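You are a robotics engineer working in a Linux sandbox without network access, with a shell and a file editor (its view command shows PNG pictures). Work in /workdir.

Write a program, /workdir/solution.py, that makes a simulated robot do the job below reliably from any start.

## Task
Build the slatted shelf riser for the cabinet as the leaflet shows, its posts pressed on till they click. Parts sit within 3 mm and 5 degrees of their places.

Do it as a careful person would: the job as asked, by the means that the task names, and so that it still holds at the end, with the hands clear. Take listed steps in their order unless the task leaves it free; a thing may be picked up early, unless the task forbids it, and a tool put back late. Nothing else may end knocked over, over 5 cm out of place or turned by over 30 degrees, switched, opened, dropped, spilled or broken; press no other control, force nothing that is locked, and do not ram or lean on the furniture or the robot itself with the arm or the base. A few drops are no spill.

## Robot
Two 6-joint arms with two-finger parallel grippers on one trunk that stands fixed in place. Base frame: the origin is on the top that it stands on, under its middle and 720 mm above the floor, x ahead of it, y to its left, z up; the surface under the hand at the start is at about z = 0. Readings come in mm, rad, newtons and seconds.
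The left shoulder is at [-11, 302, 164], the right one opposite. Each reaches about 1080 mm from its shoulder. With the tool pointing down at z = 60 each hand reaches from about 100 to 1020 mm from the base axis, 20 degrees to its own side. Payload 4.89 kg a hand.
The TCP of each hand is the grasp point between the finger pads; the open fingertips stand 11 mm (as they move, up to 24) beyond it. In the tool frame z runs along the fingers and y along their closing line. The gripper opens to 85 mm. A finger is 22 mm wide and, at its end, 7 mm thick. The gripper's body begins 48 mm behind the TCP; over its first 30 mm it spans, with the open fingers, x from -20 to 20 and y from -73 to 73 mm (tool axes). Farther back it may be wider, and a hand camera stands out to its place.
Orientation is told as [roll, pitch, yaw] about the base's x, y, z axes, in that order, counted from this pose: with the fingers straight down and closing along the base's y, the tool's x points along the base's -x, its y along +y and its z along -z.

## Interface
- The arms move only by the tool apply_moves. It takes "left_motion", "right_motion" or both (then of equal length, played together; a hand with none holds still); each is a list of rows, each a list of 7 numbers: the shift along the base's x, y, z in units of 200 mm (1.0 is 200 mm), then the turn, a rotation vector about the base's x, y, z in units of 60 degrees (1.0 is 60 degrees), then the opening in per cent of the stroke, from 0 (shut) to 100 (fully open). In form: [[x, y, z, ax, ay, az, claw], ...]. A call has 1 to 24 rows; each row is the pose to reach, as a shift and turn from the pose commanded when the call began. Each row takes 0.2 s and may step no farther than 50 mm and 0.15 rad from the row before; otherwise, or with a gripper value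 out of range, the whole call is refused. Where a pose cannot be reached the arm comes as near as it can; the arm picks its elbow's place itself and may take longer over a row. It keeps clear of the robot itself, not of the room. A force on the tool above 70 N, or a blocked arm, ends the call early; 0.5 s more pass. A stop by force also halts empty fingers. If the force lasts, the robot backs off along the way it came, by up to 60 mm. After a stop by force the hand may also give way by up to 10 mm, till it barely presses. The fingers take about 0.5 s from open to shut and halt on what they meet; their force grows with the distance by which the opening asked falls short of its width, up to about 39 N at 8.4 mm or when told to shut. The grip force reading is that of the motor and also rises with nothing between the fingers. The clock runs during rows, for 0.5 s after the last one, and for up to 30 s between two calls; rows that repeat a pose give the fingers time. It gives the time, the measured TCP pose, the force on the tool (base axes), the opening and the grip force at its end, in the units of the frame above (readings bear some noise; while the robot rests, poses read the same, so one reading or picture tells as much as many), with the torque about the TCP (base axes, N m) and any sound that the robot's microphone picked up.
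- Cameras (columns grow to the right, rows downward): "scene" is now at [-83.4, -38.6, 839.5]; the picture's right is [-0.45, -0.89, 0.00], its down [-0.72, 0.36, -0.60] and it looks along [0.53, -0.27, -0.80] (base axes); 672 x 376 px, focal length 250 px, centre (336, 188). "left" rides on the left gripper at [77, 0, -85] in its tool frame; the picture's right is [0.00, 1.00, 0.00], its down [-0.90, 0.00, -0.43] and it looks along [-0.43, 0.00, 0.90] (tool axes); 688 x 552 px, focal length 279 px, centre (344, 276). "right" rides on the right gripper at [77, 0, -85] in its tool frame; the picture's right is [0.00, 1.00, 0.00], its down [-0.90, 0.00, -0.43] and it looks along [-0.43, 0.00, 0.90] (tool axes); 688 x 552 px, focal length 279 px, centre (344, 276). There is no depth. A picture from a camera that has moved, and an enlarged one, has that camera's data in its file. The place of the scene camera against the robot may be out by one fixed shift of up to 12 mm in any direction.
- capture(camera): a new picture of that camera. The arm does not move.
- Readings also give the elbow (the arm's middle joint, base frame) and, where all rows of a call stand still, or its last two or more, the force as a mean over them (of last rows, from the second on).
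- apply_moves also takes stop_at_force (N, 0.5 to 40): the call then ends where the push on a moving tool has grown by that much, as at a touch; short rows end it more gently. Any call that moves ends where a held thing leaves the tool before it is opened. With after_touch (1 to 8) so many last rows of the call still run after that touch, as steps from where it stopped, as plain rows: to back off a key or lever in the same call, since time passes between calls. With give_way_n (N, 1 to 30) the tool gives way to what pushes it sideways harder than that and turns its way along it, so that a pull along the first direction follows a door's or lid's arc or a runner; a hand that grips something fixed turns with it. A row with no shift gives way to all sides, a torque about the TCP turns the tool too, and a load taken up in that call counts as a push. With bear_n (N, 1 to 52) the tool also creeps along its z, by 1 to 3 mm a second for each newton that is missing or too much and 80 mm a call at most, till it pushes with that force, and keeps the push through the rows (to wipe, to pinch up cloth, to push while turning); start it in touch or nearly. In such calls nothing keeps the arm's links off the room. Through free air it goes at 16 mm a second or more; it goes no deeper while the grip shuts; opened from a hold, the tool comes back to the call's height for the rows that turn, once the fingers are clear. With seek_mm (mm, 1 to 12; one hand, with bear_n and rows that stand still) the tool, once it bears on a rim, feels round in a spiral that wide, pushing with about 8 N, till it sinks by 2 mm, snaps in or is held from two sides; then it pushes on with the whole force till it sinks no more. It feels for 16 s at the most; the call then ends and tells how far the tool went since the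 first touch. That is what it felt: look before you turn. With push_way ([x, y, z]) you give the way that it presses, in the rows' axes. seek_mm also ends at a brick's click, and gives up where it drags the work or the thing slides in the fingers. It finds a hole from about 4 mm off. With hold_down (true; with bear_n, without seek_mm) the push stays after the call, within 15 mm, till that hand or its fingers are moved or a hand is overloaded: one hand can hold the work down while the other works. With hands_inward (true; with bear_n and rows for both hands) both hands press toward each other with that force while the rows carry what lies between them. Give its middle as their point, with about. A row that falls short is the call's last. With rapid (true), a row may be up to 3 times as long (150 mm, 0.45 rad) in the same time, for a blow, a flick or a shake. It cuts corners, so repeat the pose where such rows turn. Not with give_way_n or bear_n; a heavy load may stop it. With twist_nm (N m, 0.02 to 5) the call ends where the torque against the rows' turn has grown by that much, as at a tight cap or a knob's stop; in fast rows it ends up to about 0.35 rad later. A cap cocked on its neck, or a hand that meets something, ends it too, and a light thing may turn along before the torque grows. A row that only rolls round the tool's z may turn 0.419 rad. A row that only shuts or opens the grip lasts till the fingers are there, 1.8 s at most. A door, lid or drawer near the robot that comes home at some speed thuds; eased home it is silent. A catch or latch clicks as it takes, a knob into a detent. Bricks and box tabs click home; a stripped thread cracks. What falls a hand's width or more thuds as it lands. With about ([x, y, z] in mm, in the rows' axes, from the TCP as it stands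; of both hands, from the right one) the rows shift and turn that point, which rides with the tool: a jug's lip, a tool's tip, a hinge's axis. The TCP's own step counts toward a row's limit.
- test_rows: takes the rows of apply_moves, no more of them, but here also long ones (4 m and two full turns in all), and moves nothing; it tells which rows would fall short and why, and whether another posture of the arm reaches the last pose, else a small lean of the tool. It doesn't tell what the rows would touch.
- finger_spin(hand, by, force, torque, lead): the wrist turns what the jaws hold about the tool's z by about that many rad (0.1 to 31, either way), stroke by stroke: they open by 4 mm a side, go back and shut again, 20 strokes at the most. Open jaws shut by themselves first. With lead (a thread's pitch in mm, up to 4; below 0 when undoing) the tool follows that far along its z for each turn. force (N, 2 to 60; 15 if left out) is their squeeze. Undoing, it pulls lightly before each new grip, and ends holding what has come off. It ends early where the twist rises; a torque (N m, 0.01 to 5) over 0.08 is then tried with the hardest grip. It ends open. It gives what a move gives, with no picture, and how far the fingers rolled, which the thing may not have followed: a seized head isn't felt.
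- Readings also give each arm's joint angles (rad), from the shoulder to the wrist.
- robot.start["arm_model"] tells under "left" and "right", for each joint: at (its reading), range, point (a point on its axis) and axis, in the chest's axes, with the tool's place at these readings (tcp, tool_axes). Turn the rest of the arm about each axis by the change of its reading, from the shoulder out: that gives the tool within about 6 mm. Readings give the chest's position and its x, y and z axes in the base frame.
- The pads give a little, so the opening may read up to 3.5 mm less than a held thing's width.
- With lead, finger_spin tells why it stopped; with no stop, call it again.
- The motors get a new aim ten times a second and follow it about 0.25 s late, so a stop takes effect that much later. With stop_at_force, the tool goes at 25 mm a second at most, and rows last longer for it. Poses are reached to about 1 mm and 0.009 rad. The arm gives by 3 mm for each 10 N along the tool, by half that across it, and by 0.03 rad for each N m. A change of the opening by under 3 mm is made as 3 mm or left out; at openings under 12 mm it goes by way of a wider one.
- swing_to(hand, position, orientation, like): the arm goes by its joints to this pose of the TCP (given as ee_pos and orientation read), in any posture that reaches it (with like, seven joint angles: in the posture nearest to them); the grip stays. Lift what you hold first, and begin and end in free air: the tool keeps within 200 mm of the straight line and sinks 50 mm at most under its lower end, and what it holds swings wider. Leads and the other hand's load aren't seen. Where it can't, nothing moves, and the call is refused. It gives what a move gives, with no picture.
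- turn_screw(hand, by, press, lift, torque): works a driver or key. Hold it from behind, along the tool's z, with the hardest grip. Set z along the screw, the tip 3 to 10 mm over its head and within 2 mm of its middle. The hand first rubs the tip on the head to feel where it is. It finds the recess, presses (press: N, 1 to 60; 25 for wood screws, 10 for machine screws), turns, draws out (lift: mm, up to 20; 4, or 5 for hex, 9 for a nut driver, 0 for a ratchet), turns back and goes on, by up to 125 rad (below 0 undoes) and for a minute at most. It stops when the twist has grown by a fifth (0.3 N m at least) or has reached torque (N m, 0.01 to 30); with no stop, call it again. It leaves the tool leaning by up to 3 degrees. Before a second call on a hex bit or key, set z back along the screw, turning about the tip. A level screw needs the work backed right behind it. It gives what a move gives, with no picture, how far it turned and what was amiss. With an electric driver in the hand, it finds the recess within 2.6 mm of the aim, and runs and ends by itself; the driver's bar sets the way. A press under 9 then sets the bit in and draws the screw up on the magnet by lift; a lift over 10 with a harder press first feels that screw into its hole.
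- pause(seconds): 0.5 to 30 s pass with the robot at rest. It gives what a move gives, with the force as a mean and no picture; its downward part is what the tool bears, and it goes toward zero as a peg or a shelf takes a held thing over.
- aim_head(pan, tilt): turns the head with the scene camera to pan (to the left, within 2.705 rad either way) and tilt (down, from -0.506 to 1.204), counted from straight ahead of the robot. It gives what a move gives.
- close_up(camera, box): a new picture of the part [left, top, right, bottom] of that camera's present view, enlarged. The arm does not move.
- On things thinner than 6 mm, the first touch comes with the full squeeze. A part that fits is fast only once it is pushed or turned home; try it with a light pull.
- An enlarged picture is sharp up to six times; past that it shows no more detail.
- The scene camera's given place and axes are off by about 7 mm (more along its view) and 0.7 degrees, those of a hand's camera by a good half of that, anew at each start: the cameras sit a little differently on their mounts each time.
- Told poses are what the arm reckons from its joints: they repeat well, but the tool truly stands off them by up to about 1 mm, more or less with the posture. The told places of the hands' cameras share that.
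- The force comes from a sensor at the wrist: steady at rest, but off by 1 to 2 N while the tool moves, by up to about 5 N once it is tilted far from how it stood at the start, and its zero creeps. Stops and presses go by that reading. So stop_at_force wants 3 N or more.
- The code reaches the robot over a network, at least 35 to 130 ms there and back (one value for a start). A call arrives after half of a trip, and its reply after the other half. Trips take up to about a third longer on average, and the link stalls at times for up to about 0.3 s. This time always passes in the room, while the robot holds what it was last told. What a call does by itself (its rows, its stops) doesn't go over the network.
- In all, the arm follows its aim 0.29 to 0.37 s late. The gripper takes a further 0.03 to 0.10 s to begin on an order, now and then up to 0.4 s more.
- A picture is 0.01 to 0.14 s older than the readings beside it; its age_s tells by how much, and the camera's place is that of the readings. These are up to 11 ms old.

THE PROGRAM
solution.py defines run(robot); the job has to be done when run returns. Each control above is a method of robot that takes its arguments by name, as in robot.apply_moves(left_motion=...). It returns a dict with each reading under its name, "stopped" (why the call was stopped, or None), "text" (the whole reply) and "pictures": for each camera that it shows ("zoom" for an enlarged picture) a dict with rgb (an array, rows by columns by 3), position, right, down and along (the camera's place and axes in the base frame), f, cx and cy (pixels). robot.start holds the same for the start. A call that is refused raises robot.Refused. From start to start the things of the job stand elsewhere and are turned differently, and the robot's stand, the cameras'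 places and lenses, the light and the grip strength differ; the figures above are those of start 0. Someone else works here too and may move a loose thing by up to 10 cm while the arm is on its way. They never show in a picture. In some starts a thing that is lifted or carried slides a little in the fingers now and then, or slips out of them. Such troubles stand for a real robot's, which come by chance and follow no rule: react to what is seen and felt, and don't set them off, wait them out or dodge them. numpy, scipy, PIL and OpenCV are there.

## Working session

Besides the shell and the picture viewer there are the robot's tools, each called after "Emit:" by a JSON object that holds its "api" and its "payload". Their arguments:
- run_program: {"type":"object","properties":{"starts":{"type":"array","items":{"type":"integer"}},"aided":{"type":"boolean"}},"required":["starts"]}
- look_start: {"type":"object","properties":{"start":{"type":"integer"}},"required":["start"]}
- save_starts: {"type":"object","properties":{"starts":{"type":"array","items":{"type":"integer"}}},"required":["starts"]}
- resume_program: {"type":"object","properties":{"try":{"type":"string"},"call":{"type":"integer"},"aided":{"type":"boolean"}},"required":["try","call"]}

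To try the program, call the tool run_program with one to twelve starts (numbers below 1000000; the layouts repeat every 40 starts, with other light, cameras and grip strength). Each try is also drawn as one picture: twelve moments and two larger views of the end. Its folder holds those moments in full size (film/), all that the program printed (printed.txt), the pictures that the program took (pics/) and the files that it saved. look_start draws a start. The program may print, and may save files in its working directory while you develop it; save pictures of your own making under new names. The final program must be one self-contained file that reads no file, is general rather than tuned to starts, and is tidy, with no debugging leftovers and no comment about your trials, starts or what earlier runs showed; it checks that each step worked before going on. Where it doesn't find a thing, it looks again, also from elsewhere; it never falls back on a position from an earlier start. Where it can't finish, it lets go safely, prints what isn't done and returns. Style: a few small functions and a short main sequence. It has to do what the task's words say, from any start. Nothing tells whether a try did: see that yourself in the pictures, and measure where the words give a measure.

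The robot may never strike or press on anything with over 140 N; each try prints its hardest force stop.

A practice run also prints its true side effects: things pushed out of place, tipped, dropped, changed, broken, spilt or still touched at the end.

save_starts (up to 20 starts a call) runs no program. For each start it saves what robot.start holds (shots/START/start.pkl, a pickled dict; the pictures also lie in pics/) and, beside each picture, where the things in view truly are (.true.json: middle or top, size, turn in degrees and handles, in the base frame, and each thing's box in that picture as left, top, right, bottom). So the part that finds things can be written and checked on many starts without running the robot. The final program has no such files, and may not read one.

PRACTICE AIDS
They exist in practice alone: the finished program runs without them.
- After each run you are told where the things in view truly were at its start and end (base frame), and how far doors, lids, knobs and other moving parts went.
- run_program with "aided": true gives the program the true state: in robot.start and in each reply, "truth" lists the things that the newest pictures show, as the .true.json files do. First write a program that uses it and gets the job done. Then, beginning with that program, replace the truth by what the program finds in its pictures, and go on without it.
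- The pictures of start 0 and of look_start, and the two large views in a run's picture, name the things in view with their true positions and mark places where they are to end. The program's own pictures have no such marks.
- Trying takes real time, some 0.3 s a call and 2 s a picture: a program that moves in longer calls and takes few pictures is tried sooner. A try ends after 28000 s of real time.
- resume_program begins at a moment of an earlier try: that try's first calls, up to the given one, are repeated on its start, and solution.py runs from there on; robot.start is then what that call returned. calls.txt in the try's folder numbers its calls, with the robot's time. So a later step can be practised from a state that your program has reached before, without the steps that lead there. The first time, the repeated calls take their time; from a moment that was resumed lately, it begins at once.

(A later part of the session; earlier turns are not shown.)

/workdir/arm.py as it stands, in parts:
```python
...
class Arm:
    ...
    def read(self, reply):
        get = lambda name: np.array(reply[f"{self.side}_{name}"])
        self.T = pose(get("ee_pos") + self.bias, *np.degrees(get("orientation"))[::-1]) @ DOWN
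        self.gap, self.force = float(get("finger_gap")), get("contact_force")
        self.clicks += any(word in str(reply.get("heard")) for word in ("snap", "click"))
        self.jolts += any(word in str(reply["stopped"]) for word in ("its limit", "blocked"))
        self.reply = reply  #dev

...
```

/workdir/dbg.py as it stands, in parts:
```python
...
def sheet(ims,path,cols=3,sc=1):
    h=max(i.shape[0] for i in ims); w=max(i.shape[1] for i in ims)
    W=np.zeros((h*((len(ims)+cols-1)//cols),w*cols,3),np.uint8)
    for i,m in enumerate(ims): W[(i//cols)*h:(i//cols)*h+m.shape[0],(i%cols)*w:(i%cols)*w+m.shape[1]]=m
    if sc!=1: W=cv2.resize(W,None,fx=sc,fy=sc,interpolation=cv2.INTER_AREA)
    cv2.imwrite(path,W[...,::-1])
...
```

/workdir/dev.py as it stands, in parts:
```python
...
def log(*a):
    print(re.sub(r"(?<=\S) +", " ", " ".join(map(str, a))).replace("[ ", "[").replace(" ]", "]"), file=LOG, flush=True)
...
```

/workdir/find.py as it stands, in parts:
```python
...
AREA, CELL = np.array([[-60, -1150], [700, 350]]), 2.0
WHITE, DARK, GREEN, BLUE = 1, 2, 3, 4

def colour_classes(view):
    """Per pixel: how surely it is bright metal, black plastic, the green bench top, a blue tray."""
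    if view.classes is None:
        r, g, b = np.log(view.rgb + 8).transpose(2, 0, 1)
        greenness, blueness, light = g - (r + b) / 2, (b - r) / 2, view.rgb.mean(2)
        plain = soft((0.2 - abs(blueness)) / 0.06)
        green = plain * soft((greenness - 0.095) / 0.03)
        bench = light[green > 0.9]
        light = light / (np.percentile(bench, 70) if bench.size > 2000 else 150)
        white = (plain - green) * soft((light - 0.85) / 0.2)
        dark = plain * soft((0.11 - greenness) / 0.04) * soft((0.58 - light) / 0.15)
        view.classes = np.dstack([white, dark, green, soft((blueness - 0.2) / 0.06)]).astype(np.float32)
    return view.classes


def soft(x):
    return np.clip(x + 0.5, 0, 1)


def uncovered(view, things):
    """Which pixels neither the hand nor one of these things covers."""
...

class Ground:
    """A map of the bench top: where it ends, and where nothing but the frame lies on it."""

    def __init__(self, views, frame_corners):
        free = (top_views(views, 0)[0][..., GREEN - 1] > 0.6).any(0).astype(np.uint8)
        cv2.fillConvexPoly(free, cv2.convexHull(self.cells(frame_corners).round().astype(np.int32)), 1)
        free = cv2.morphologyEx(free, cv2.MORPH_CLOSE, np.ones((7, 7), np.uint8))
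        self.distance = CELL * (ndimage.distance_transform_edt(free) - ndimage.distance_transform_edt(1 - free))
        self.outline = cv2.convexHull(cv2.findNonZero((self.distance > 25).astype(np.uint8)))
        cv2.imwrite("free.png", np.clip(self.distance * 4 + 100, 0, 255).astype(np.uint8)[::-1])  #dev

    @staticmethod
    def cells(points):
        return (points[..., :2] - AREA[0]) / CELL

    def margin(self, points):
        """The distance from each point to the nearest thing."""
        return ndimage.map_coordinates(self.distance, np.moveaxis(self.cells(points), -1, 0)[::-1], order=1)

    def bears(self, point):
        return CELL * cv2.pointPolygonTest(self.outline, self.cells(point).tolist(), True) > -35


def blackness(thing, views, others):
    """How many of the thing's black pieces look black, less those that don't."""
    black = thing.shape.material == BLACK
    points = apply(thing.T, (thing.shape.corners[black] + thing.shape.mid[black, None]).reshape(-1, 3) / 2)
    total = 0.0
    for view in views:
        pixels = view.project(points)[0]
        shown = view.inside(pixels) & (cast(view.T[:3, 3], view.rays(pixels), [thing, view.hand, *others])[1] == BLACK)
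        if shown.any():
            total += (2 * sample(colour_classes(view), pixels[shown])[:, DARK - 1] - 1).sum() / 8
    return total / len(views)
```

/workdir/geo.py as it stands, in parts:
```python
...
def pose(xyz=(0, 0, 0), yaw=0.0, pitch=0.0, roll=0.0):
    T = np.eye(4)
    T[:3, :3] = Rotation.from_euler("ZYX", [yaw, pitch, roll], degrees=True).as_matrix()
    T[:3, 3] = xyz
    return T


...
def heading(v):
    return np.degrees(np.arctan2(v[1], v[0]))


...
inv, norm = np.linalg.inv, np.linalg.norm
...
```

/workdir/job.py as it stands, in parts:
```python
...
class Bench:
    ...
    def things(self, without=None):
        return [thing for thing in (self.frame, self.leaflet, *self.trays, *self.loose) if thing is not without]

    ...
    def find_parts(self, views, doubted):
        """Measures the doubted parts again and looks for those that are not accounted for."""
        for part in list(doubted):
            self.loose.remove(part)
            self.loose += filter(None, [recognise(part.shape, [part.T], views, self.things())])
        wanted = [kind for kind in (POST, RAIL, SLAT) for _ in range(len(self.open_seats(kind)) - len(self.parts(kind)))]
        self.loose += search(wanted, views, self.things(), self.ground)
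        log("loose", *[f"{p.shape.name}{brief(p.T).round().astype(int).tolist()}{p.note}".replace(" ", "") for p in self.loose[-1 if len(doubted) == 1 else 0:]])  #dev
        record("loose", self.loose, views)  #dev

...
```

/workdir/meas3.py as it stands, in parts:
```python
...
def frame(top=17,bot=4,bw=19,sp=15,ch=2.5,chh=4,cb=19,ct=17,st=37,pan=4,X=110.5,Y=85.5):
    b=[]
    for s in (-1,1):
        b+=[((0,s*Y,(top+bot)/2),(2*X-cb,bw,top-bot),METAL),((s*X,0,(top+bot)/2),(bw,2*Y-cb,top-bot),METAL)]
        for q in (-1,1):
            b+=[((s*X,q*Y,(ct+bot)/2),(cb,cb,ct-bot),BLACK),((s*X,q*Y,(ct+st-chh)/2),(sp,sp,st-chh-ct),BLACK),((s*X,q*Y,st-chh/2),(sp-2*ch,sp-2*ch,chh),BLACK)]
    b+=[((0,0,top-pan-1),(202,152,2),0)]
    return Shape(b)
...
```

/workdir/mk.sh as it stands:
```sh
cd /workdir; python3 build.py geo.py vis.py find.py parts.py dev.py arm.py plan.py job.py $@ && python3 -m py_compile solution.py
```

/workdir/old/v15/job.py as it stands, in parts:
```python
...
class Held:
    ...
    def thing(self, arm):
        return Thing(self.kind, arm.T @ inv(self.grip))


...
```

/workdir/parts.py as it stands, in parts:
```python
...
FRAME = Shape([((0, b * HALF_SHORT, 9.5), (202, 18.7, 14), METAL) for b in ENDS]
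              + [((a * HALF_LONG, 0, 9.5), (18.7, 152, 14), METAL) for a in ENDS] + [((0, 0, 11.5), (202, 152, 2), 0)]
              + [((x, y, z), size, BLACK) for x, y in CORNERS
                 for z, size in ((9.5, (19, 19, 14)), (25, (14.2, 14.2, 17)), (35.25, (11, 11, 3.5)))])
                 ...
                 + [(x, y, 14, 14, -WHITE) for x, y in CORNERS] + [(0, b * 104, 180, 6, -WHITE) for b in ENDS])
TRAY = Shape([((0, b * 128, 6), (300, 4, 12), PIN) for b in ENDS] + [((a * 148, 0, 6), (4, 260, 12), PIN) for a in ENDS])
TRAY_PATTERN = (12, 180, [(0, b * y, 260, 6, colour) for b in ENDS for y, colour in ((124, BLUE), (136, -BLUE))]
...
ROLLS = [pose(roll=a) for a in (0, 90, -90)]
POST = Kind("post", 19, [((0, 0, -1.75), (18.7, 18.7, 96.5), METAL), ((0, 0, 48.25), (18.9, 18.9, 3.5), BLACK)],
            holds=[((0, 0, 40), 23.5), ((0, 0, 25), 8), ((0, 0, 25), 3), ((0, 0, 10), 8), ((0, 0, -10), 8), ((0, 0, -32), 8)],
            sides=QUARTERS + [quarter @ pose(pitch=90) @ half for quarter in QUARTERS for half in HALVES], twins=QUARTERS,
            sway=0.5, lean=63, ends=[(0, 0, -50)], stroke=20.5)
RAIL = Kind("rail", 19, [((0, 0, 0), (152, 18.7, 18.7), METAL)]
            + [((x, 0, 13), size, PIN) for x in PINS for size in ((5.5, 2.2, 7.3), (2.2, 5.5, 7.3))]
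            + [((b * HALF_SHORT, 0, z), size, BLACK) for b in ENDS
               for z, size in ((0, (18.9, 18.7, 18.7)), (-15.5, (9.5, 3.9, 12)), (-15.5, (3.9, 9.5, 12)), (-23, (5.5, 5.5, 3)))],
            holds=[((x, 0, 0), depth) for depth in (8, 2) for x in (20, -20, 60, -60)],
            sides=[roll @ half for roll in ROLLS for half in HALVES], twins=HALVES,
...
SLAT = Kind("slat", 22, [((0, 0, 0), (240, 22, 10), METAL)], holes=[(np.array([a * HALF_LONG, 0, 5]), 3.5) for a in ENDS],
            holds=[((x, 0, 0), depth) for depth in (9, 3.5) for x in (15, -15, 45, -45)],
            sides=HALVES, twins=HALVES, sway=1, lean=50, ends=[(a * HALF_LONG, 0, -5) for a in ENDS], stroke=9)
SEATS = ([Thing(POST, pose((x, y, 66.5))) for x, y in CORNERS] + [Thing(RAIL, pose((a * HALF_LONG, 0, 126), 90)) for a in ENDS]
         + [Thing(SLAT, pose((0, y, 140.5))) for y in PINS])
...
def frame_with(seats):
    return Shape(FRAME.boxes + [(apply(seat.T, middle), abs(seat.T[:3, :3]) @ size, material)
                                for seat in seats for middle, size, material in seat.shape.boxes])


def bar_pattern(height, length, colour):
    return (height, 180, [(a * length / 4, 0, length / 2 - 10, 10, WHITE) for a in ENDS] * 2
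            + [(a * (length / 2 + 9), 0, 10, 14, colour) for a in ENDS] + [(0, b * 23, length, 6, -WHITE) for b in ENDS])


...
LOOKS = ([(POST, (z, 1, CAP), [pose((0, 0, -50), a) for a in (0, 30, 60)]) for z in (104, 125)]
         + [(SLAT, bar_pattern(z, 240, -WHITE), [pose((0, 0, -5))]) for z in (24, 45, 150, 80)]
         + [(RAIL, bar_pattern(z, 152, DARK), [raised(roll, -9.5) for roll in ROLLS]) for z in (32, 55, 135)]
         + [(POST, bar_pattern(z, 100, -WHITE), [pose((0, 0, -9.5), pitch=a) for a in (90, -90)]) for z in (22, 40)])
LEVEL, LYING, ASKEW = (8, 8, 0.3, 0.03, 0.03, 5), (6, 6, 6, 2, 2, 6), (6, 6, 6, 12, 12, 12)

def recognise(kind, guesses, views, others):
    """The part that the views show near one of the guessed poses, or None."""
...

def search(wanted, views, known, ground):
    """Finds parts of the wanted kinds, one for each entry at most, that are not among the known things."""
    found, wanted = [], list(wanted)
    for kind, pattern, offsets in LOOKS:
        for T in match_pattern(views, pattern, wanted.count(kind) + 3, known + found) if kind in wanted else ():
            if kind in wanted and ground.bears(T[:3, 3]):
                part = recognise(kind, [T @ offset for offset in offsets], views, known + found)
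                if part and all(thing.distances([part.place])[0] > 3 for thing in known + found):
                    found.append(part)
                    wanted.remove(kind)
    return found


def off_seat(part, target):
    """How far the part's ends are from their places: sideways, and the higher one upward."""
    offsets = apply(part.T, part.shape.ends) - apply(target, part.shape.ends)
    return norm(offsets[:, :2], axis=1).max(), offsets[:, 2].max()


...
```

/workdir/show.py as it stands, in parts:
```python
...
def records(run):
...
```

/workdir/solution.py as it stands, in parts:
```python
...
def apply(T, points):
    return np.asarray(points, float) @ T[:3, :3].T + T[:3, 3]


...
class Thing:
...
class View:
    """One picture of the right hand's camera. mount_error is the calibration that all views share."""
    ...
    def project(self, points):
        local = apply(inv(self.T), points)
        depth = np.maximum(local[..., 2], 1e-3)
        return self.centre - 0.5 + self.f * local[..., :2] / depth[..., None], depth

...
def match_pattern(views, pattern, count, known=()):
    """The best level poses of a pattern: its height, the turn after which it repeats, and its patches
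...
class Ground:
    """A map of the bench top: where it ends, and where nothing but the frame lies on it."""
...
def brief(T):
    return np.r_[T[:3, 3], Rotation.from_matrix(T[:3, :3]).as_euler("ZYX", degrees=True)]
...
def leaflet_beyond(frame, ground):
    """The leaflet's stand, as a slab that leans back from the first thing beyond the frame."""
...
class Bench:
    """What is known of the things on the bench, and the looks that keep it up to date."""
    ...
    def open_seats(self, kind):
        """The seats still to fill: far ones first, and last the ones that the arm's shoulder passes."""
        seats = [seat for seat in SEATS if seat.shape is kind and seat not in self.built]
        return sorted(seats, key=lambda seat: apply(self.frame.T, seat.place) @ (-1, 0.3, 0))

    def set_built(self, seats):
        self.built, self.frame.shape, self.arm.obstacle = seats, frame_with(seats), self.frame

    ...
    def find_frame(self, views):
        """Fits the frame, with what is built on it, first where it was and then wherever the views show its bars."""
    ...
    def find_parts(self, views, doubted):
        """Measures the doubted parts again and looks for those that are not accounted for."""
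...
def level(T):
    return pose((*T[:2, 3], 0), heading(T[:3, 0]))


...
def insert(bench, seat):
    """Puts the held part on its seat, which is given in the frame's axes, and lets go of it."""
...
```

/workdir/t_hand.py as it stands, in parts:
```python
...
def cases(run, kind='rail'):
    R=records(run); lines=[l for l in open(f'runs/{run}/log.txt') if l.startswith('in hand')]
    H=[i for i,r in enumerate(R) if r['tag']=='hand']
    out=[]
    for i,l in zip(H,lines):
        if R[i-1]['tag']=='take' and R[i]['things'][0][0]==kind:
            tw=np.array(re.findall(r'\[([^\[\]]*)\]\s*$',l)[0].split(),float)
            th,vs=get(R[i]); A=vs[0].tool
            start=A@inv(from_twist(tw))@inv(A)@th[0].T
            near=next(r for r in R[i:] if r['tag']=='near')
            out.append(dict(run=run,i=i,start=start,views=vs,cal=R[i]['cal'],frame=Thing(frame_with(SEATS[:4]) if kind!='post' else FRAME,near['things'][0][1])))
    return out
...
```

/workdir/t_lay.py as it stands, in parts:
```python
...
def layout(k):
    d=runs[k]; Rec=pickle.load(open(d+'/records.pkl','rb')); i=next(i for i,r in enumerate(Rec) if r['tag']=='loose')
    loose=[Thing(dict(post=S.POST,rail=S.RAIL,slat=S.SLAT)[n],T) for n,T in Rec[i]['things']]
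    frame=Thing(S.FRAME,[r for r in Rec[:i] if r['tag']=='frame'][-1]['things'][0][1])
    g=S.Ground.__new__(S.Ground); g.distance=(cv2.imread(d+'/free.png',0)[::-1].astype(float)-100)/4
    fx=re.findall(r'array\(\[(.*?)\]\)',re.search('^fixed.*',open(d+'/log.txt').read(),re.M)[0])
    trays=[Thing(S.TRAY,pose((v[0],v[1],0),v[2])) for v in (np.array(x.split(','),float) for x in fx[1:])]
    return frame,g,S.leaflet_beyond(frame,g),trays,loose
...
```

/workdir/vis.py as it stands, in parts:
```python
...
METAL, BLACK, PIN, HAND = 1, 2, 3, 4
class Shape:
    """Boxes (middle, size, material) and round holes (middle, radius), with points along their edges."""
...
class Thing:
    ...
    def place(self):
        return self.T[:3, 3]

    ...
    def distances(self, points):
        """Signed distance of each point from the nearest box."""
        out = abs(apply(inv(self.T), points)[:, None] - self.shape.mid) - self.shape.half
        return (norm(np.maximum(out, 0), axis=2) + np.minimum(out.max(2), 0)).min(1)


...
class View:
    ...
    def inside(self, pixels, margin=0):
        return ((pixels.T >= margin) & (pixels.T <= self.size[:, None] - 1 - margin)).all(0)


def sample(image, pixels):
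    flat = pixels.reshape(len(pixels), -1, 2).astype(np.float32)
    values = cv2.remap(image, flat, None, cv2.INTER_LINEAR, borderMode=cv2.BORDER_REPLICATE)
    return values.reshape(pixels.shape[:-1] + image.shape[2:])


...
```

```bash
cd /workdir; cat > t_78.py <<'E'
import os,sys; sys.path.insert(0,'/workdir'); os.chdir('/tmp')
import solution as S, numpy as np, json, glob, cv2
from PIL import Image
S.LOG=open('/dev/null','w')
def load(run,i,gap=85):
    p=glob.glob(f'/workdir/runs/{run}/pics/{i:03d}_right.json')[0][:-5]
    d=json.load(open(p+'.json')); d['rgb']=np.array(Image.open(p+'.png').convert('RGB')); return S.View(d,gap)
class A: obstacle=None
def setup():
    L=lambda *ii:[load('022_start78',i) for i in ii]
    b=S.Bench(A()); v=L(5,8,12,15); b.find_frame(v); b.find_frame(L(19,22,26)); v+=L(19,22,26); b.find_frame(v)
    b.ground=S.Ground(v,S.apply(b.frame.T,S.SIGNS*(126,101,0))); b.leaflet=S.leaflet_beyond(b.frame,b.ground)
    b.trays=[S.Thing(S.TRAY,S.level(T)) for T in S.match_pattern(v,S.TRAY_PATTERN,2)]; b.find_parts(v,[])
    b.find_frame(L(44,47)); seats=b.open_seats(S.POST); b.set_built(seats[:3]); b.loose=[p for p in b.loose if p.shape is not S.POST]
    return b,L
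if __name__=='__main__':
    b,L=setup()
    for v in (L(157,160,164,167),L(157,160,164,167,171,174,177,180,184,187,190,193,196,200)):
        b.find_frame(v); b.ground=S.Ground(v,S.apply(b.frame.T,S.SIGNS*(126,101,0))); b.find_parts(v,b.loose)
        for p in b.loose:
            if p.shape is not S.SLAT: print(p.shape.name,S.brief(p.T).round(),p.note)
    ims=[cv2.resize(np.clip(x.rgb,0,255).astype(np.uint8)[100:330,(a:=int(x.project(np.array([286,-746,42.]))[0][0])-110):a+220],None,fx=2,fy=2,interpolation=cv2.INTER_CUBIC) for x in L(157,160,105)]
    cv2.imwrite('/tmp/o.png',np.hstack(ims)[...,::-1])
E
time python3 t_78.py
```

```text
rail [ 340. -821.   31.   -0.    0.   -0.] (0.8, 3.3)
rail [ 338. -768.   31.    4.   -0.   -0.] (0.75, 3.7)
rail [ 340. -821.   31.   -0.   -0.   -0.] (0.77, 2.5)
rail [ 338. -768.   31.    4.   -0.   -0.] (0.77, 2.8)
real	1m2.390s
user	1m1.912s
sys	0m0.608s
```

View /tmp/o.png

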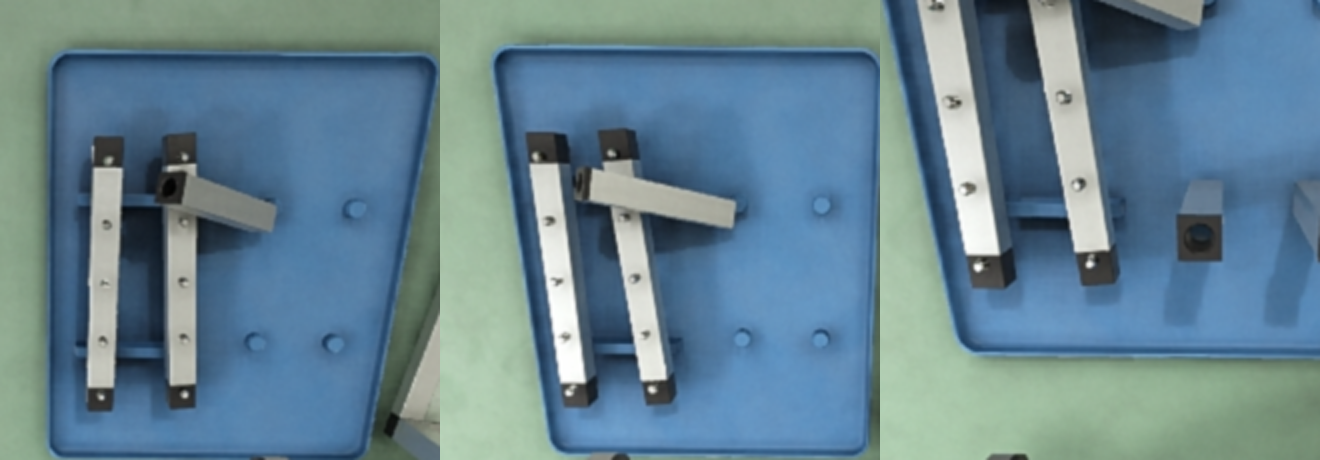

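```bash
cd /workdir; python3 - <<'E'
def sub(f,a,b):
    s=open(f).read(); assert s.count(a)==1,(f,a,s.count(a)); open(f,'w').write(s.replace(a,b))
sub('find.py','''def colour_classes(view):
    """Per pixel: how surely it is bright metal, black plastic, the green bench top, a blue tray."""
    if view.classes is None:
        r, g, b = np.log(view.rgb + 8).transpose(2, 0, 1)
        greenness, blueness, light = g - (r + b) / 2, (b - r) / 2, view.rgb.mean(2)
''','''def tints(view):
    r, g, b = np.log(view.rgb + 8).transpose(2, 0, 1)
    return g - (r + b) / 2, (b - r) / 2


def colour_classes(view):
    """Per pixel: how surely it is bright metal, black plastic, the green bench top, a blue tray."""
    if view.classes is None:
        (greenness, blueness), light = tints(view), view.rgb.mean(2)
''')
sub('find.py','''class Ground:''','''def unexplained(view, known, floor):
    """Per pixel: 1 on something grey that is none of the known things, -1 on the bench, a tray or the frame's floor, else 0."""
    (greenness, blueness), free = tints(view), uncovered(view, known)
    on_floor = (free > uncovered(view, [*known, floor]))
    limit = np.where(on_floor, np.median(greenness[on_floor]) - 0.022, 0.095) if on_floor.any() else 0.095
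    return (free * (2 * soft((0.2 - abs(blueness)) / 0.06) * soft((limit - greenness) / 0.02) - 1)).astype(np.float32)


def bar_merit(bars, length, views, masks):
    """How well bars (rows of middle and direction) cover what is unexplained in the views, with none of it around them."""
    middles, axes, merit = bars[:, :3], bars[:, 3:] / norm(bars[:, 3:], axis=1, keepdims=True), 0
    line = middles + np.r_[-0.5 * length - 15, 0.5 * length + 15, np.linspace(-0.46, 0.46, 9) * length][:, None, None] * axes
    for view, mask in zip(views, masks):
        side = np.cross(axes, middles - view.T[:3, 3])
        side *= 19 / norm(side, axis=1, keepdims=True)
        pixels = view.project(np.r_[line, line[2:] + side, line[2:] - side])[0]
        values = sample(mask, pixels) * view.inside(pixels).T
        merit += values[2:11].mean(0) - 0.5 * values[:2].clip(0).mean(0) - 1.5 * values[11:].clip(0).mean(0)
    return merit


def likeliest_bar(length, views, masks, ground):
    """The pose, with x along it, of the bar that explains most: drawn at random, then varied less and less."""
    random = np.random.default_rng(0)
    points = random.uniform((*AREA[0], 8), (*AREA[1], 160), (20, 30000, 3))
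    pixels = [view.project(points)[0] for view in views]
    support = sum(sample(mask, p) * view.inside(p).T for view, mask, p in zip(views, masks, pixels))
    middles = points[(support > 0.9) & ground.bears(points)]
    if not len(middles):
        return None
    bars = np.c_[random.choice(middles, 30000), random.normal(size=(30000, 3)) * (1, 1, 0.5)]
    for spread in (10, 7, 5, 3, 2, 1):
        bars[:, 3:] /= norm(bars[:, 3:], axis=1, keepdims=True)
        sunk = (abs(bars[:, 5]) * length / 2 - bars[:, 2] + 4).clip(0)
        bars = bars[np.argsort(0.2 * sunk - bar_merit(bars, length, views, masks))[:100]]
        best, bars = bars[0], np.repeat(bars, 60, axis=0) + random.normal(size=(6000, 6)) * spread * np.repeat((1, 2 / length), 3)
    return pose(best[:3], heading(best[3:]), -np.degrees(np.arcsin(best[5])))


class Ground:''')
sub('find.py','''        self.outline = cv2.convexHull(cv2.findNonZero((self.distance > 25).astype(np.uint8)))
''','''        top = cv2.fillConvexPoly(np.zeros_like(free), cv2.convexHull(cv2.findNonZero(np.uint8(self.distance > 25))), 1)
        self.beyond = CELL * ndimage.distance_transform_edt(1 - top)
''')
s=open('find.py').read()
a=s.index('    def margin(self, points):'); b=s.index('def blackness')
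s=s[:a]+'''    def read(self, layer, points):
        return ndimage.map_coordinates(layer, np.moveaxis(self.cells(points), -1, 0)[::-1], order=1)

    def margin(self, points):
        """The distance from each point to the nearest thing."""
        return self.read(self.distance, points)

    def bears(self, points):
        """Which points lie over the bench top, ahead of the arms' feet."""
        return (self.read(self.beyond, points) < 35) & (points[..., 0] > 130)


'''+s[b:]
open('find.py','w').write(s)
sub('parts.py','''TRAY = Shape(''','''FLOOR = Shape([((0, 0, 11.5), (202, 152, 2), PIN)])
TRAY = Shape(''')
sub('parts.py','''for z in (32, 55, 135)]
         + [(POST, bar_pattern(z, 100, -WHITE), [pose((0, 0, -9.5), pitch=a) for a in (90, -90)]) for z in (22, 40)])
''','''for z in (32, 55, 135)])
# The length of a part that has fallen, and the poses that it may have along that bar.
FALLEN = [(SLAT, 240, [pose(roll=a) for a in (0, 35, -35)]), (RAIL, 190, ROLLS),
          (POST, 100, [pose(roll=a) @ pose(pitch=end) for a in (0, 30, -30) for end in (90, -90)])]
''')
s=open('parts.py').read()
a=s.index('def search('); b=s.index('def off_seat')
s=s[:a]+'''def candidates(kind, count, views, known, ground):
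    """Guesses at the poses of a part: first as parts are laid out, then however one may have fallen. The frame is known first."""
    for sort, pattern, offsets in LOOKS:
        for T in match_pattern(views, pattern, count + 3, known) if sort is kind else ():
            if ground.bears(T[None, :3, 3])[0]:
                yield [T @ offset for offset in offsets]


def search(wanted, views, known, ground, frame):
    """Finds parts of the wanted kinds, one for each entry at most, that are not among the known things:
    first as parts are laid out, then however one may have fallen."""
    found, wanted, tried = [], list(wanted), []

    def consider(kind, T, offsets):
        if kind in wanted and ground.bears(T[None, :3, 3])[0]:
            part = recognise(kind, [T @ offset for offset in offsets], views, known + found)
            if part and all(thing.distances([part.place])[0] > 3 for thing in known + found):
                found.append(part)
                wanted.remove(kind)

    for kind, pattern, offsets in LOOKS:
        for T in match_pattern(views, pattern, wanted.count(kind) + 3, known + found) if kind in wanted else ():
            consider(kind, T, offsets)
    for (kind, length, offsets), attempt in itertools.product(FALLEN, range(4)):
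        if kind in wanted:
            masks = [unexplained(view, known + found + tried[len(tried) - attempt:], Thing(FLOOR, frame.T)) for view in views]
            T = likeliest_bar(length, views, masks, ground)
            if T is not None:
                log("bar", kind.name, brief(T).round())  #dev
                consider(kind, T, offsets)
                tried.append(Thing(Shape([((0, 0, 0), (length, 24, 24), PIN)]), T))
    return found


'''+s[b:]
a=s.index('def candidates('); b=s.index('def search(')
s=s[:a]+s[b:]
open('parts.py','w').write(s)
sub('job.py','''self.things(), self.ground)''','''self.things(), self.ground, self.frame)''')
E
sh mk.sh; sed -i "s#^S.LOG=open('/dev/null','w')#S.LOG=open('/tmp/t78.log','w')#" t_78.py; time python3 t_78.py; grep "^bar" /tmp/t78.log
```

```text
Traceback (most recent call last):
  File "/workdir/t_78.py", line 19, in <module>
    b.find_frame(v); b.ground=S.Ground(v,S.apply(b.frame.T,S.SIGNS*(126,101,0))); b.find_parts(v,b.loose)
                                                                                  ~~~~~~~~~~~~^^^^^^^^^^^
  File "/workdir/solution.py", line 937, in find_parts
    self.loose += search(wanted, views, self.things(), self.ground, self.frame)
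                  ~~~~~~^^^^^^^^^^^^^^^^^^^^^^^^^^^^^^^^^^^^^^^^^^^^^^^^^^^^^^^
  File "/workdir/solution.py", line 539, in search
    T = likeliest_bar(length, views, masks, ground)
  File "/workdir/solution.py", line 378, in likeliest_bar
    support = sum(sample(mask, p) * view.inside(p).T for view, mask, p in zip(views, masks, pixels))
  File "/workdir/solution.py", line 378, in <genexpr>
    support = sum(sample(mask, p) * view.inside(p).T for view, mask, p in zip(views, masks, pixels))
                                    ~~~~~~~~~~~^^^
  File "/workdir/solution.py", line 174, in inside
    return ((pixels.T >= margin) & (pixels.T <= self.size[:, None] - 1 - margin)).all(0)
                                    ^^^^^^^^^^^^^^^^^^^^^^^^^^^^^^^^^^^^^^^^^^^
ValueError: operands could not be broadcast together with shapes (2,30000,20) (2,1) 

real	0m31.467s
user	0m31.299s
sys	0m0.304s
```

```bash
cd /workdir; python3 - <<'E'
def sub(f,a,b):
    s=open(f).read(); assert s.count(a)==1,(f,a,s.count(a)); open(f,'w').write(s.replace(a,b))
sub('vis.py','''        return ((pixels.T >= margin) & (pixels.T <= self.size[:, None] - 1 - margin)).all(0)''','''        return ((pixels >= margin) & (pixels <= self.size - 1 - margin)).all(-1)''')
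sub('find.py','''view.inside(pixels).T''','''view.inside(pixels)''')
sub('find.py','''view.inside(p).T''','''view.inside(p)''')
E
sh mk.sh; time python3 t_78.py; grep "^bar" /tmp/t78.log
```

```text
rail [ 340. -821.   31.   -0.    0.   -0.] (0.8, 3.3)
rail [ 338. -768.   31.    4.   -0.   -0.] (0.75, 3.7)
post [ 287. -747.   41.   93.  -54.  -15.] (0.83, 0.5)
rail [ 340. -821.   31.   -0.   -0.   -1.] (0.78, 2.7)
rail [ 338. -768.   31.    4.   -0.   -0.] (0.79, 2.9)
post [ 287. -747.   41.   93.  -53.  -15.] (0.87, 0.4)
bar post [286. -737. 48. 81. 44. -0.]
real	0m50.343s
user	0m49.883s
sys	0m0.637s
```

```bash
cd /workdir; cat hook.py; cat > t_fall.py <<'E'
import os,sys,re,time; sys.path.insert(0,'/workdir'); os.chdir('/workdir')
import show, pickle, glob, json, cv2, numpy as np
from PIL import Image
os.chdir('/tmp'); import solution as S; os.chdir('/workdir')
S.LOG=open('/dev/null','w'); S.record=lambda *a:None; S.cv2.imwrite0=cv2.imwrite
def load(p,gap):
    d=json.load(open(p+'.json')); d['rgb']=np.array(Image.open(p+'.png').convert('RGB')); return S.View(d,gap)
K=dict(post=S.POST,rail=S.RAIL,slat=S.SLAT); ims=[]
for run in sys.argv[2:]:
    R=show.records(run); L=open(f'runs/{run}/log.txt').read()
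    fx=re.findall(r'array\(\[(.*?)\]\)',re.search('^fixed.*',L,re.M)[0]); V=[np.array(x.split(','),float) for x in fx]
    trays=[S.Thing(S.TRAY,S.pose((v[0],v[1],0),v[2])) for v in V[1:]]; last=None; n=0
    for i,r in enumerate(R):
        if r['tag']=='frame': F=r['things'][0]
        if r['tag']=='loose' and len(r['pics']) in (4,) and i>4:
            S.View.mount_error=r['cal']; views=[load(os.path.abspath(p),g) for p,g in r['pics']]
            nb=(F[0]-len(S.FRAME.boxes))//2
            if nb>3: continue
            seats=sorted(S.SEATS[:4],key=lambda s:S.apply(F[1],s.place)@(-1,0.3,0))[:nb]
            frame=S.Thing(S.frame_with(seats),F[1]); os.chdir('/tmp'); g=S.Ground(views,S.apply(frame.T,S.SIGNS*(126,101,0))); os.chdir('/workdir')
            things=[S.Thing(K[k],T) for k,T in r['things']]; old=[t for t in things if t.shape is S.POST and t.T[2,2]<0.9]
            known=[frame,S.leaflet_beyond(frame,g),*trays]+[t for t in things if t not in old]
            want=4-nb-sum(t.shape is S.POST for t in known)
            key=(want,[tuple(t.place.round(-1)) for t in old])
            if not want or key==last or n>1: continue
            last=key; n+=1; t0=time.time(); found=S.search([S.POST]*want,views,known,g,frame)
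            f=lambda t:f"{t.place.round().astype(int).tolist()}{t.T[:3,2].round(1).tolist()}".replace(' ','')
            print(run,i,'want',want,'old',*map(f,old),'NEW',*[f(t)+str(t.note) for t in found],round(time.time()-t0),flush=True)
            for t in found:
                v=min(views,key=lambda v:abs(v.T[1,3]-t.place[1])); im=np.ascontiguousarray(cv2.resize(np.clip(v.rgb,0,255).astype(np.uint8),None,fx=2,fy=2,interpolation=cv2.INTER_CUBIC))
                for p,c in ((S.apply(t.T,(0,0,62)),(255,0,0)),(S.apply(t.T,(0,0,-62)),(255,255,0))): cv2.circle(im,tuple((2*v.project(p)[0]+1).astype(int)),3,c,-1)
                x,y=(2*v.project(t.place)[0]).astype(int); im=np.pad(im,((110,110),(110,110),(0,0)))[y:y+220,x:x+220].copy(); cv2.putText(im,f'{run[1:3]}/{run[-2:]}:{i}',(2,14),0,0.5,(255,0,255),1); ims.append(im)
pickle.dump(ims,open(f'/tmp/ims{sys.argv[1]}.pkl','wb'))
E
(python3 t_fall.py a $(cd runs; ls -d 021_* 019_start2[47]) > /tmp/a.txt 2>&1 &  python3 t_fall.py b $(cd runs; ls -d 020_* 019_start25 019_start30) > /tmp/b.txt 2>&1; wait); cat /tmp/a.txt /tmp/b.txt; python3 -c "
from dbg import *
sheet(pickle.load(open('/tmp/imsa.pkl','rb'))+pickle.load(open('/tmp/imsb.pkl','rb')),'/tmp/o.png',6)"
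```

```text
_take, COUNT = take, {}
def take(bench, part, grip, opening):
    _take(bench, part, grip, opening)
    arm, kind = bench.arm, part.shape
    rng = np.random.default_rng(int(abs(arm.robot.start["left_ee_pos"][0]) * 10) + len(kind.name) + len(kind.boxes))
    COUNT[kind] = COUNT.get(kind, 0) + 1
    which = rng.integers(1, 5) if kind is POST else rng.integers(1, 3)
    if kind is not SLAT and COUNT[kind] == which:
        a = rng.uniform(0, 2 * np.pi)
        goal = shifted(arm.T, (8 * np.cos(a), 8 * np.sin(a), rng.uniform(5, 40))) @ pose(pitch=rng.uniform(-10, 10), roll=rng.uniform(-6, 6))
        arm.go(goal)
        log("DROP", kind.name, brief(arm.held.at(arm.T).T))
        arm.set_fingers(kind.width + 12)
        arm.go(raised(arm.T, 30))
        arm.set_fingers(0)
        raise Failed("dropped on purpose")
_build = build
def build(bench, kind):
    if kind is POST:
        _build(bench, kind)
019_start24 7 want 2 old [347,-695,22][1.0,-0.1,0.2] [448,-694,18][1.0,0.0,0.1] NEW [448,-694,18][1.0,0.0,0.1](0.79, -0.0) [347,-695,22][1.0,-0.1,0.2](0.89, 0.2) 11
019_start24 17 want 2 old [448,-694,18][1.0,0.0,0.1] [347,-695,22][1.0,-0.1,0.2] NEW [347,-695,22][1.0,-0.1,0.2](0.9, 0.2) 14
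019_start27 13 want 2 old [260,-754,13][-0.0,-1.0,0.0] [312,-696,13][0.2,-1.0,0.0] NEW [311,-696,13][0.2,-1.0,0.0](0.91, 0.1) [260,-754,13][-0.0,-1.0,0.0](0.89, 0.1) 7
019_start27 17 want 2 old [310,-696,13][0.2,-1.0,0.0] [260,-754,13][-0.0,-1.0,0.0] NEW [310,-696,13][0.2,-1.0,0.0](0.9, 0.1) [260,-754,13][-0.0,-1.0,0.0](0.93, 0.1) 11
021_start24 7 want 2 old [344,-717,13][1.0,-0.1,0.0] [446,-708,18][1.0,-0.2,0.1] NEW [446,-708,18][1.0,-0.2,0.1](0.86, 0.0) [344,-717,13][1.0,-0.1,0.0](0.74, 0.1) 12
021_start25 7 want 2 old [327,-796,13][0.8,-0.6,0.0] [438,-801,18][1.0,-0.0,0.1] NEW [328,-796,13][0.8,-0.6,0.0](0.76, 0.0) [438,-801,18][1.0,-0.0,0.1](0.77, -0.0) 12
021_start25 25 want 2 old [328,-796,12][0.8,-0.6,0.0] NEW [384,-504,21][0.4,0.9,0.0](0.88, 0.3) [328,-796,12][0.8,-0.6,0.0](0.74, 0.0) 16
021_start27 13 want 2 old [263,-753,13][-0.2,-1.0,0.0] [310,-699,17][0.1,-1.0,0.0] NEW [310,-699,17][0.1,-1.0,0.0](0.87, 0.1) [263,-753,13][-0.2,-1.0,0.0](0.8, 0.1) 9
021_start27 25 want 1 old [310,-699,16][0.1,-1.0,0.0] NEW [310,-699,16][0.1,-1.0,0.0](0.87, 0.2) 6
021_start30 13 want 2 old [354,-698,13][-0.3,-1.0,0.0] [390,-740,37][0.2,-0.8,0.5] NEW [353,-698,13][-0.3,-1.0,0.0](0.82, 0.1) [390,-740,37][0.2,-0.8,0.5](0.82, 0.5) 9
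021_start30 24 want 1 old [324,-691,13][-0.2,-1.0,0.0] NEW [324,-691,13][-0.2,-1.0,-0.0](0.87, 0.1) 4
021_start31 10 want 1 old [230,-736,18][-0.9,-0.4,0.1] NEW [230,-736,18][-0.9,-0.4,0.1](0.87, 0.0) 5
021_start32 13 want 1 old [322,-697,13][-0.7,-0.7,0.0] NEW [322,-697,13][-0.7,-0.7,0.0](0.82, 0.1) 7
021_start32 26 want 1 old NEW 17
021_start33 17 want 1 old [451,-691,19][1.0,0.1,0.1] NEW [451,-691,19][1.0,0.1,0.1](0.86, -0.0) 5
021_start35 16 want 1 old [399,-627,19][0.3,1.0,0.1] NEW [399,-627,19][0.3,1.0,0.1](0.83, 0.6) 5
019_start25 7 want 2 old [325,-798,13][0.7,-0.7,0.0] [439,-797,18][1.0,0.0,0.1] NEW [325,-798,13][0.7,-0.7,0.0](0.73, 0.1) [439,-797,18][1.0,0.1,0.1](0.82, -0.1) 11
019_start25 18 want 2 old [438,-797,18][1.0,0.1,0.1] [325,-798,13][0.7,-0.7,0.0] NEW [325,-797,13][0.7,-0.7,0.0](0.74, 0.0) [438,-797,18][1.0,0.1,0.1](0.81, -0.0) 11
019_start30 13 want 2 old [344,-692,13][-0.4,-0.9,0.0] [395,-734,32][0.0,0.9,-0.5] NEW [344,-692,13][-0.4,-0.9,0.0](0.83, 0.1) 12
019_start30 20 want 1 old [394,-733,35][0.0,0.9,-0.5] NEW [391,-725,49][0.1,0.6,-0.8](0.6, 0.1) 3
020_start24 7 want 2 old [346,-695,18][1.0,-0.1,0.1] [445,-692,18][-1.0,-0.1,-0.1] NEW [346,-695,18][1.0,-0.1,0.1](0.87, 0.2) 18
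020_start25 7 want 2 old [324,-796,13][0.7,-0.7,0.0] [438,-799,18][1.0,0.0,0.1] NEW [324,-796,13][0.7,-0.7,0.0](0.75, 0.0) [438,-799,18][1.0,0.0,0.1](0.79, -0.1) 13
020_start27 13 want 2 old [278,-751,13][-0.0,-1.0,0.0] [327,-690,13][0.3,-0.9,0.0] NEW [327,-690,13][0.3,-0.9,0.0](0.83, 0.1) [278,-751,13][-0.0,-1.0,0.0](0.82, 0.1) 10
020_start27 29 want 1 old [279,-751,13][-0.0,-1.0,0.0] NEW [278,-751,13][-0.0,-1.0,0.0](0.81, 0.1) 5
020_start30 13 want 2 old [346,-695,13][-0.4,-0.9,0.0] [411,-728,34][0.3,-0.8,0.4] NEW [346,-695,13][-0.4,-0.9,0.0](0.83, 0.1) [411,-728,34][0.3,-0.8,0.4](0.8, 0.3) 8
020_start31 10 want 1 old [228,-736,18][-0.9,-0.4,0.1] NEW [228,-736,18][-0.9,-0.4,0.1](0.87, 0.0) 5
020_start32 13 want 1 old [330,-702,12][-0.6,-0.8,0.0] NEW [330,-702,13][-0.6,-0.8,0.0](0.82, 0.1) 7
020_start33 15 want 1 old [450,-691,19][1.0,0.2,0.1] NEW [450,-691,19][1.0,0.2,0.1](0.85, -0.0) 5
020_start35 19 want 1 old [403,-625,18][0.3,0.9,0.1] NEW [403,-625,18][0.3,0.9,0.1](0.86, 0.4) 5
```

View /tmp/o.png

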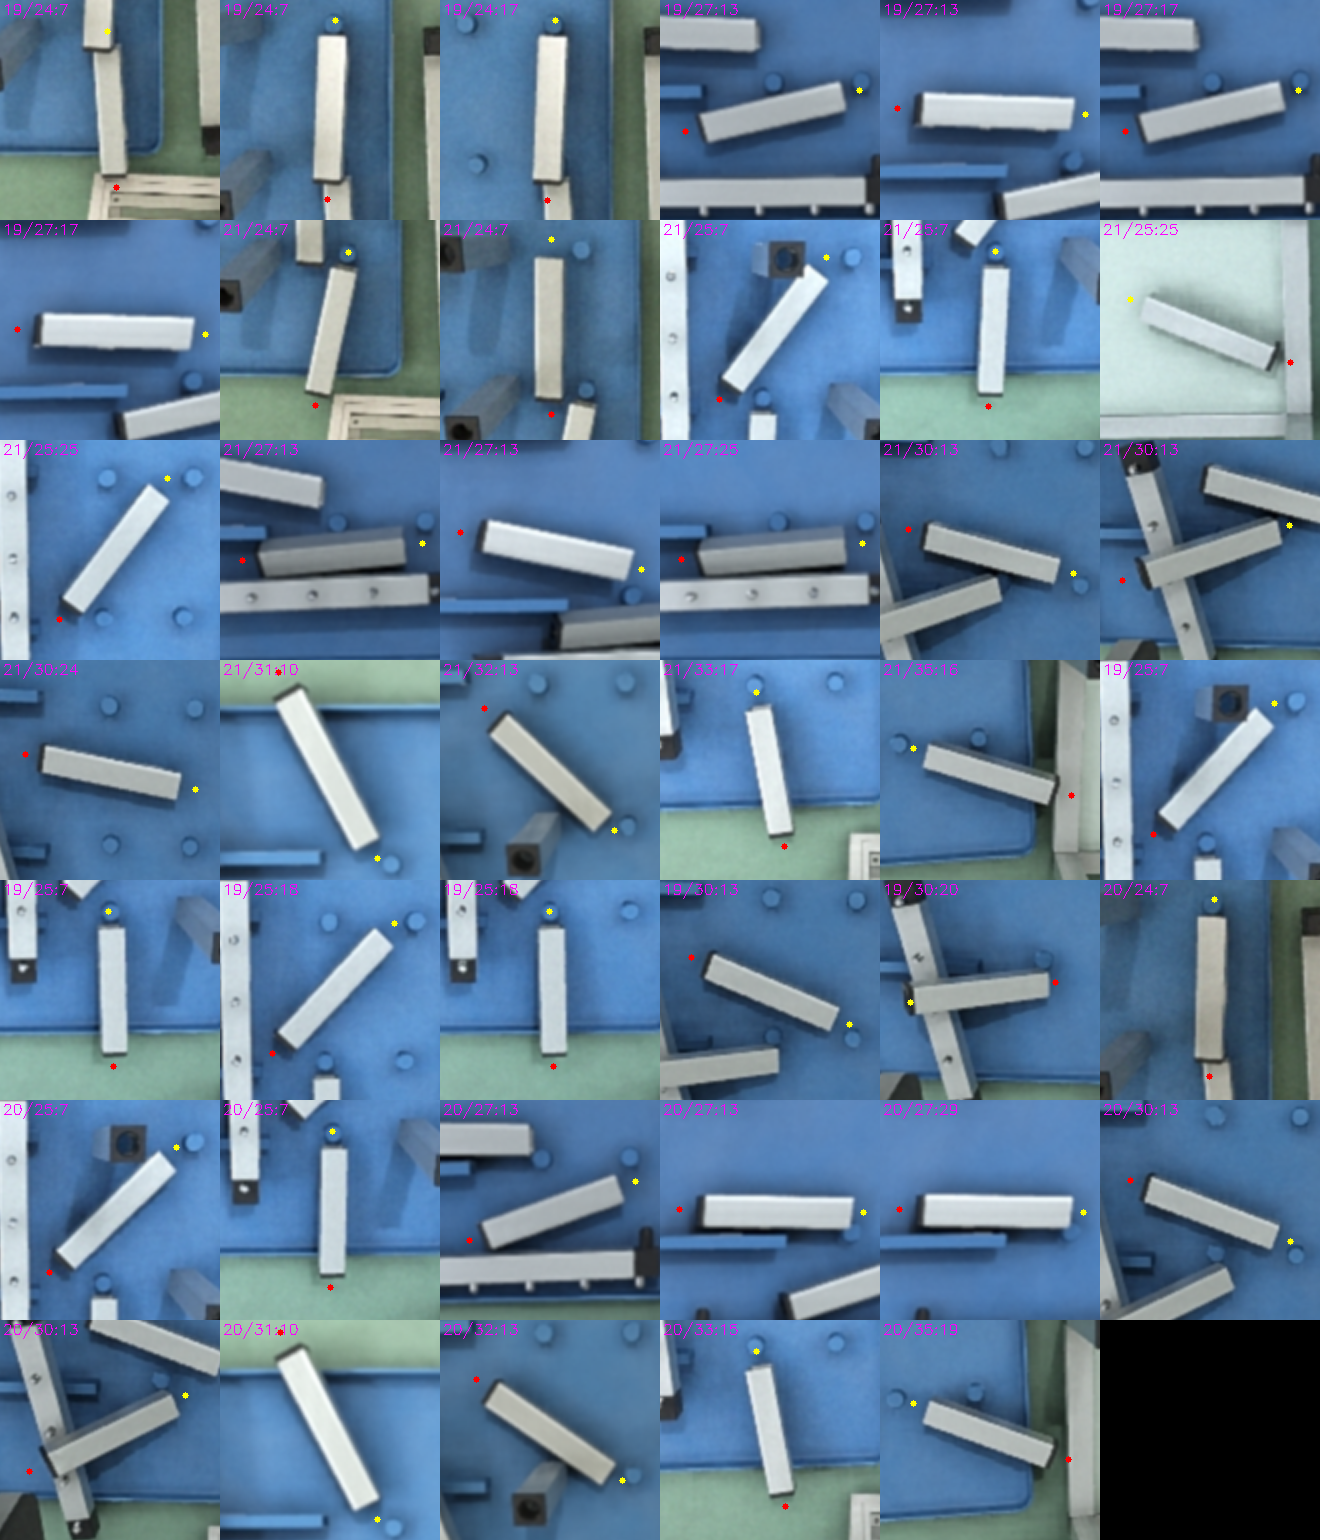

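```bash
cd /workdir; grep -v "^  [rl] " runs/021_start32/log.txt | sed -n '/DROP/,$p' | cut -c1-60,61-210 | sed 's/slat\[[^ ]* \?//g' | head -24; echo; grep -v "^  [rl] " runs/021_start25/log.txt | sed -n '/DROP/,$p' | grep "plan\|FAILED\|in hand" | cut -c1-170 | head -24
```

```text
DROP post [357.65 -647. 112.52 0.8 -2.46 1.78]
FAILED dropped on purpose
frame 0.79 [390.08 -459.49 -0.28 90.79 0.02 0.]
fixed [array([518., -420., 0.]), array([322., -180., 0.]), array([314., -732., 0.])] [[40. 225. 141.]]
loose post[363,-703,53,1,0,0](0.73,0.7) r
slide: radius 234.0 margin 25.0 -> 238.0 25.0 0.0 [4. 0. 0.]
===== post [306.12 -571.14 66.26]
loose post[363,-703,53,1,0,0](0.8,1.0)
plan post 3 9 grip [0. 0. 40. 0. 0. 0.] 34 pick [363. -703. 93. 1. -0. 0.] put [306. -571. 106. 1. 0. -0.] [-59. 256. 348. -0. -0. 60.] z 66.0
take 0.97 [(48, 48), (30, 30)] [0. 0.02 -0.01 0.01 -0.03 -0.05]
in hand 0.97 [(64, 64), (35, 35)] [-0.12 0.02 0.06 0.05 0.19 0.01] 0 2.0
frame near 0.86 [0.02 -0.01 -0.02] [0.35 0.03 -0.08] -0.32
lined up 3 [0.41 -0.17]
lowered [0.27 1.12]
pressed 3 [0.67 0.02]
===== post [303.47 -350.13 66.17]
loose post[323,-698,14,137,-79,-91](0.84,0.5)
plan post 3 16 grip [18. 0. 35. 180. -60. 0.] 34 pick [296. -721. 31. -128. 29. 13.] put [390. -442. 98. -90. -60. 0.] [9. 356. 219. 15. -59. -108.] z 62.0
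take 0.91 [(48, 48), (19, 20)] [-0.1 -0.12 0.13 0.01 0.04 -0.02]
loose post[298,-700,13,-70,88,-105](0.76,0.1)
plan post 3 11 grip [-18. 0. 35. -0. -60. 0.] 34 pick [327. -679. 30. 34. 31. -3.] put [390. -477. 98. 90. -60. 0.] [-57. 403. 219. 56. 28. 162.] z 62.0
take 0.83 [(48, 48), (17, 20)] [0. -0.03 -0.34 -0.43 -0.02 0.]
in hand 0.39 [(26, 32), (7, 20)] [1.49 0.13 0.37 -0.09 0.94 0.12] 0 4
in hand 0.52 [(31, 34), (10, 20)] [3.22 0.15 4.45 -0.06 2.63 0.09] 7 4

FAILED dropped on purpose
plan post 3 10 grip [0. 0. 40. -90. 0. 0.] 34 pick [278. -800. 93. 1. 0. 0.] put [465. -661. 106. 1. 0. -0.] [-47. 452. 348. -0. -0. 48.] z 66.0
in hand 0.71 [(54, 66), (25, 35)] [0. -0.05 0.4 0.09 0.28 -0.] 0 2.0
plan post 3 11 grip [0. 0. 40. 0. 0. 0.] 34 pick [377. -739. 93. 1. 0. 0.] put [462. -440. 106. 1. 0. -0.] [-22. 379. 348. 0. -0. 23.] z 66.0
in hand 0.84 [(56, 66), (35, 35)] [-0.03 -0.15 0.11 0.02 -0.06 -0.01] 0 2.0
plan post 3 11 grip [-23. 0. 38. -0. -60. 0.] 34 pick [474. -800. 45. -6. 24. -8.] put [358. -563. 100. 30. -60. 0.] [-94. 239. 221. 44. 46. 144.] z 62.0
FAILED the post slipped out
plan post 3 11 grip [-18. 0. 0. -0. -60. 0.] 34 pick [441. -805. 36. 4. 24. 7.] put [362. -561. 63. 30. -60. 0.] [-93. 239. 184. 43. 47. 143.] z 62.0
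in hand 0.88 [(28, 30), (5, 5)] [0.05 -0.29 0.04 -0.1 0.02 0.24] 0 2.0
plan post 3 10 grip [0. 0. 40. 0. 0. 0.] 34 pick [377. -553. 102. 30. 0. -0.] put [294. -664. 106. 1. 0. -0.] [-69. 311. 348. -0. -0. 70.] z 66.0
FAILED the post slipped out
plan post 3 11 grip [23. -0. 19. 0. -75. 180.] 26 pick [341. -809. 35. -39. -15. 12.] put [378. -533. 44. 90. -15. -0.] [-51. 338. 278. 12. 9. 142.] z 21.0
in hand 0.65 [(20, 31), (30, 35)] [-0.1 -0.23 -0.17 -0.02 -0.57 0.] 0 2.0
FAILED there is no post that the hand can take
FAILED there is no post that the hand can take
FAILED there is no post that the hand can take
FAILED there is no post that the hand can take
FAILED there is no post that the hand can take
```

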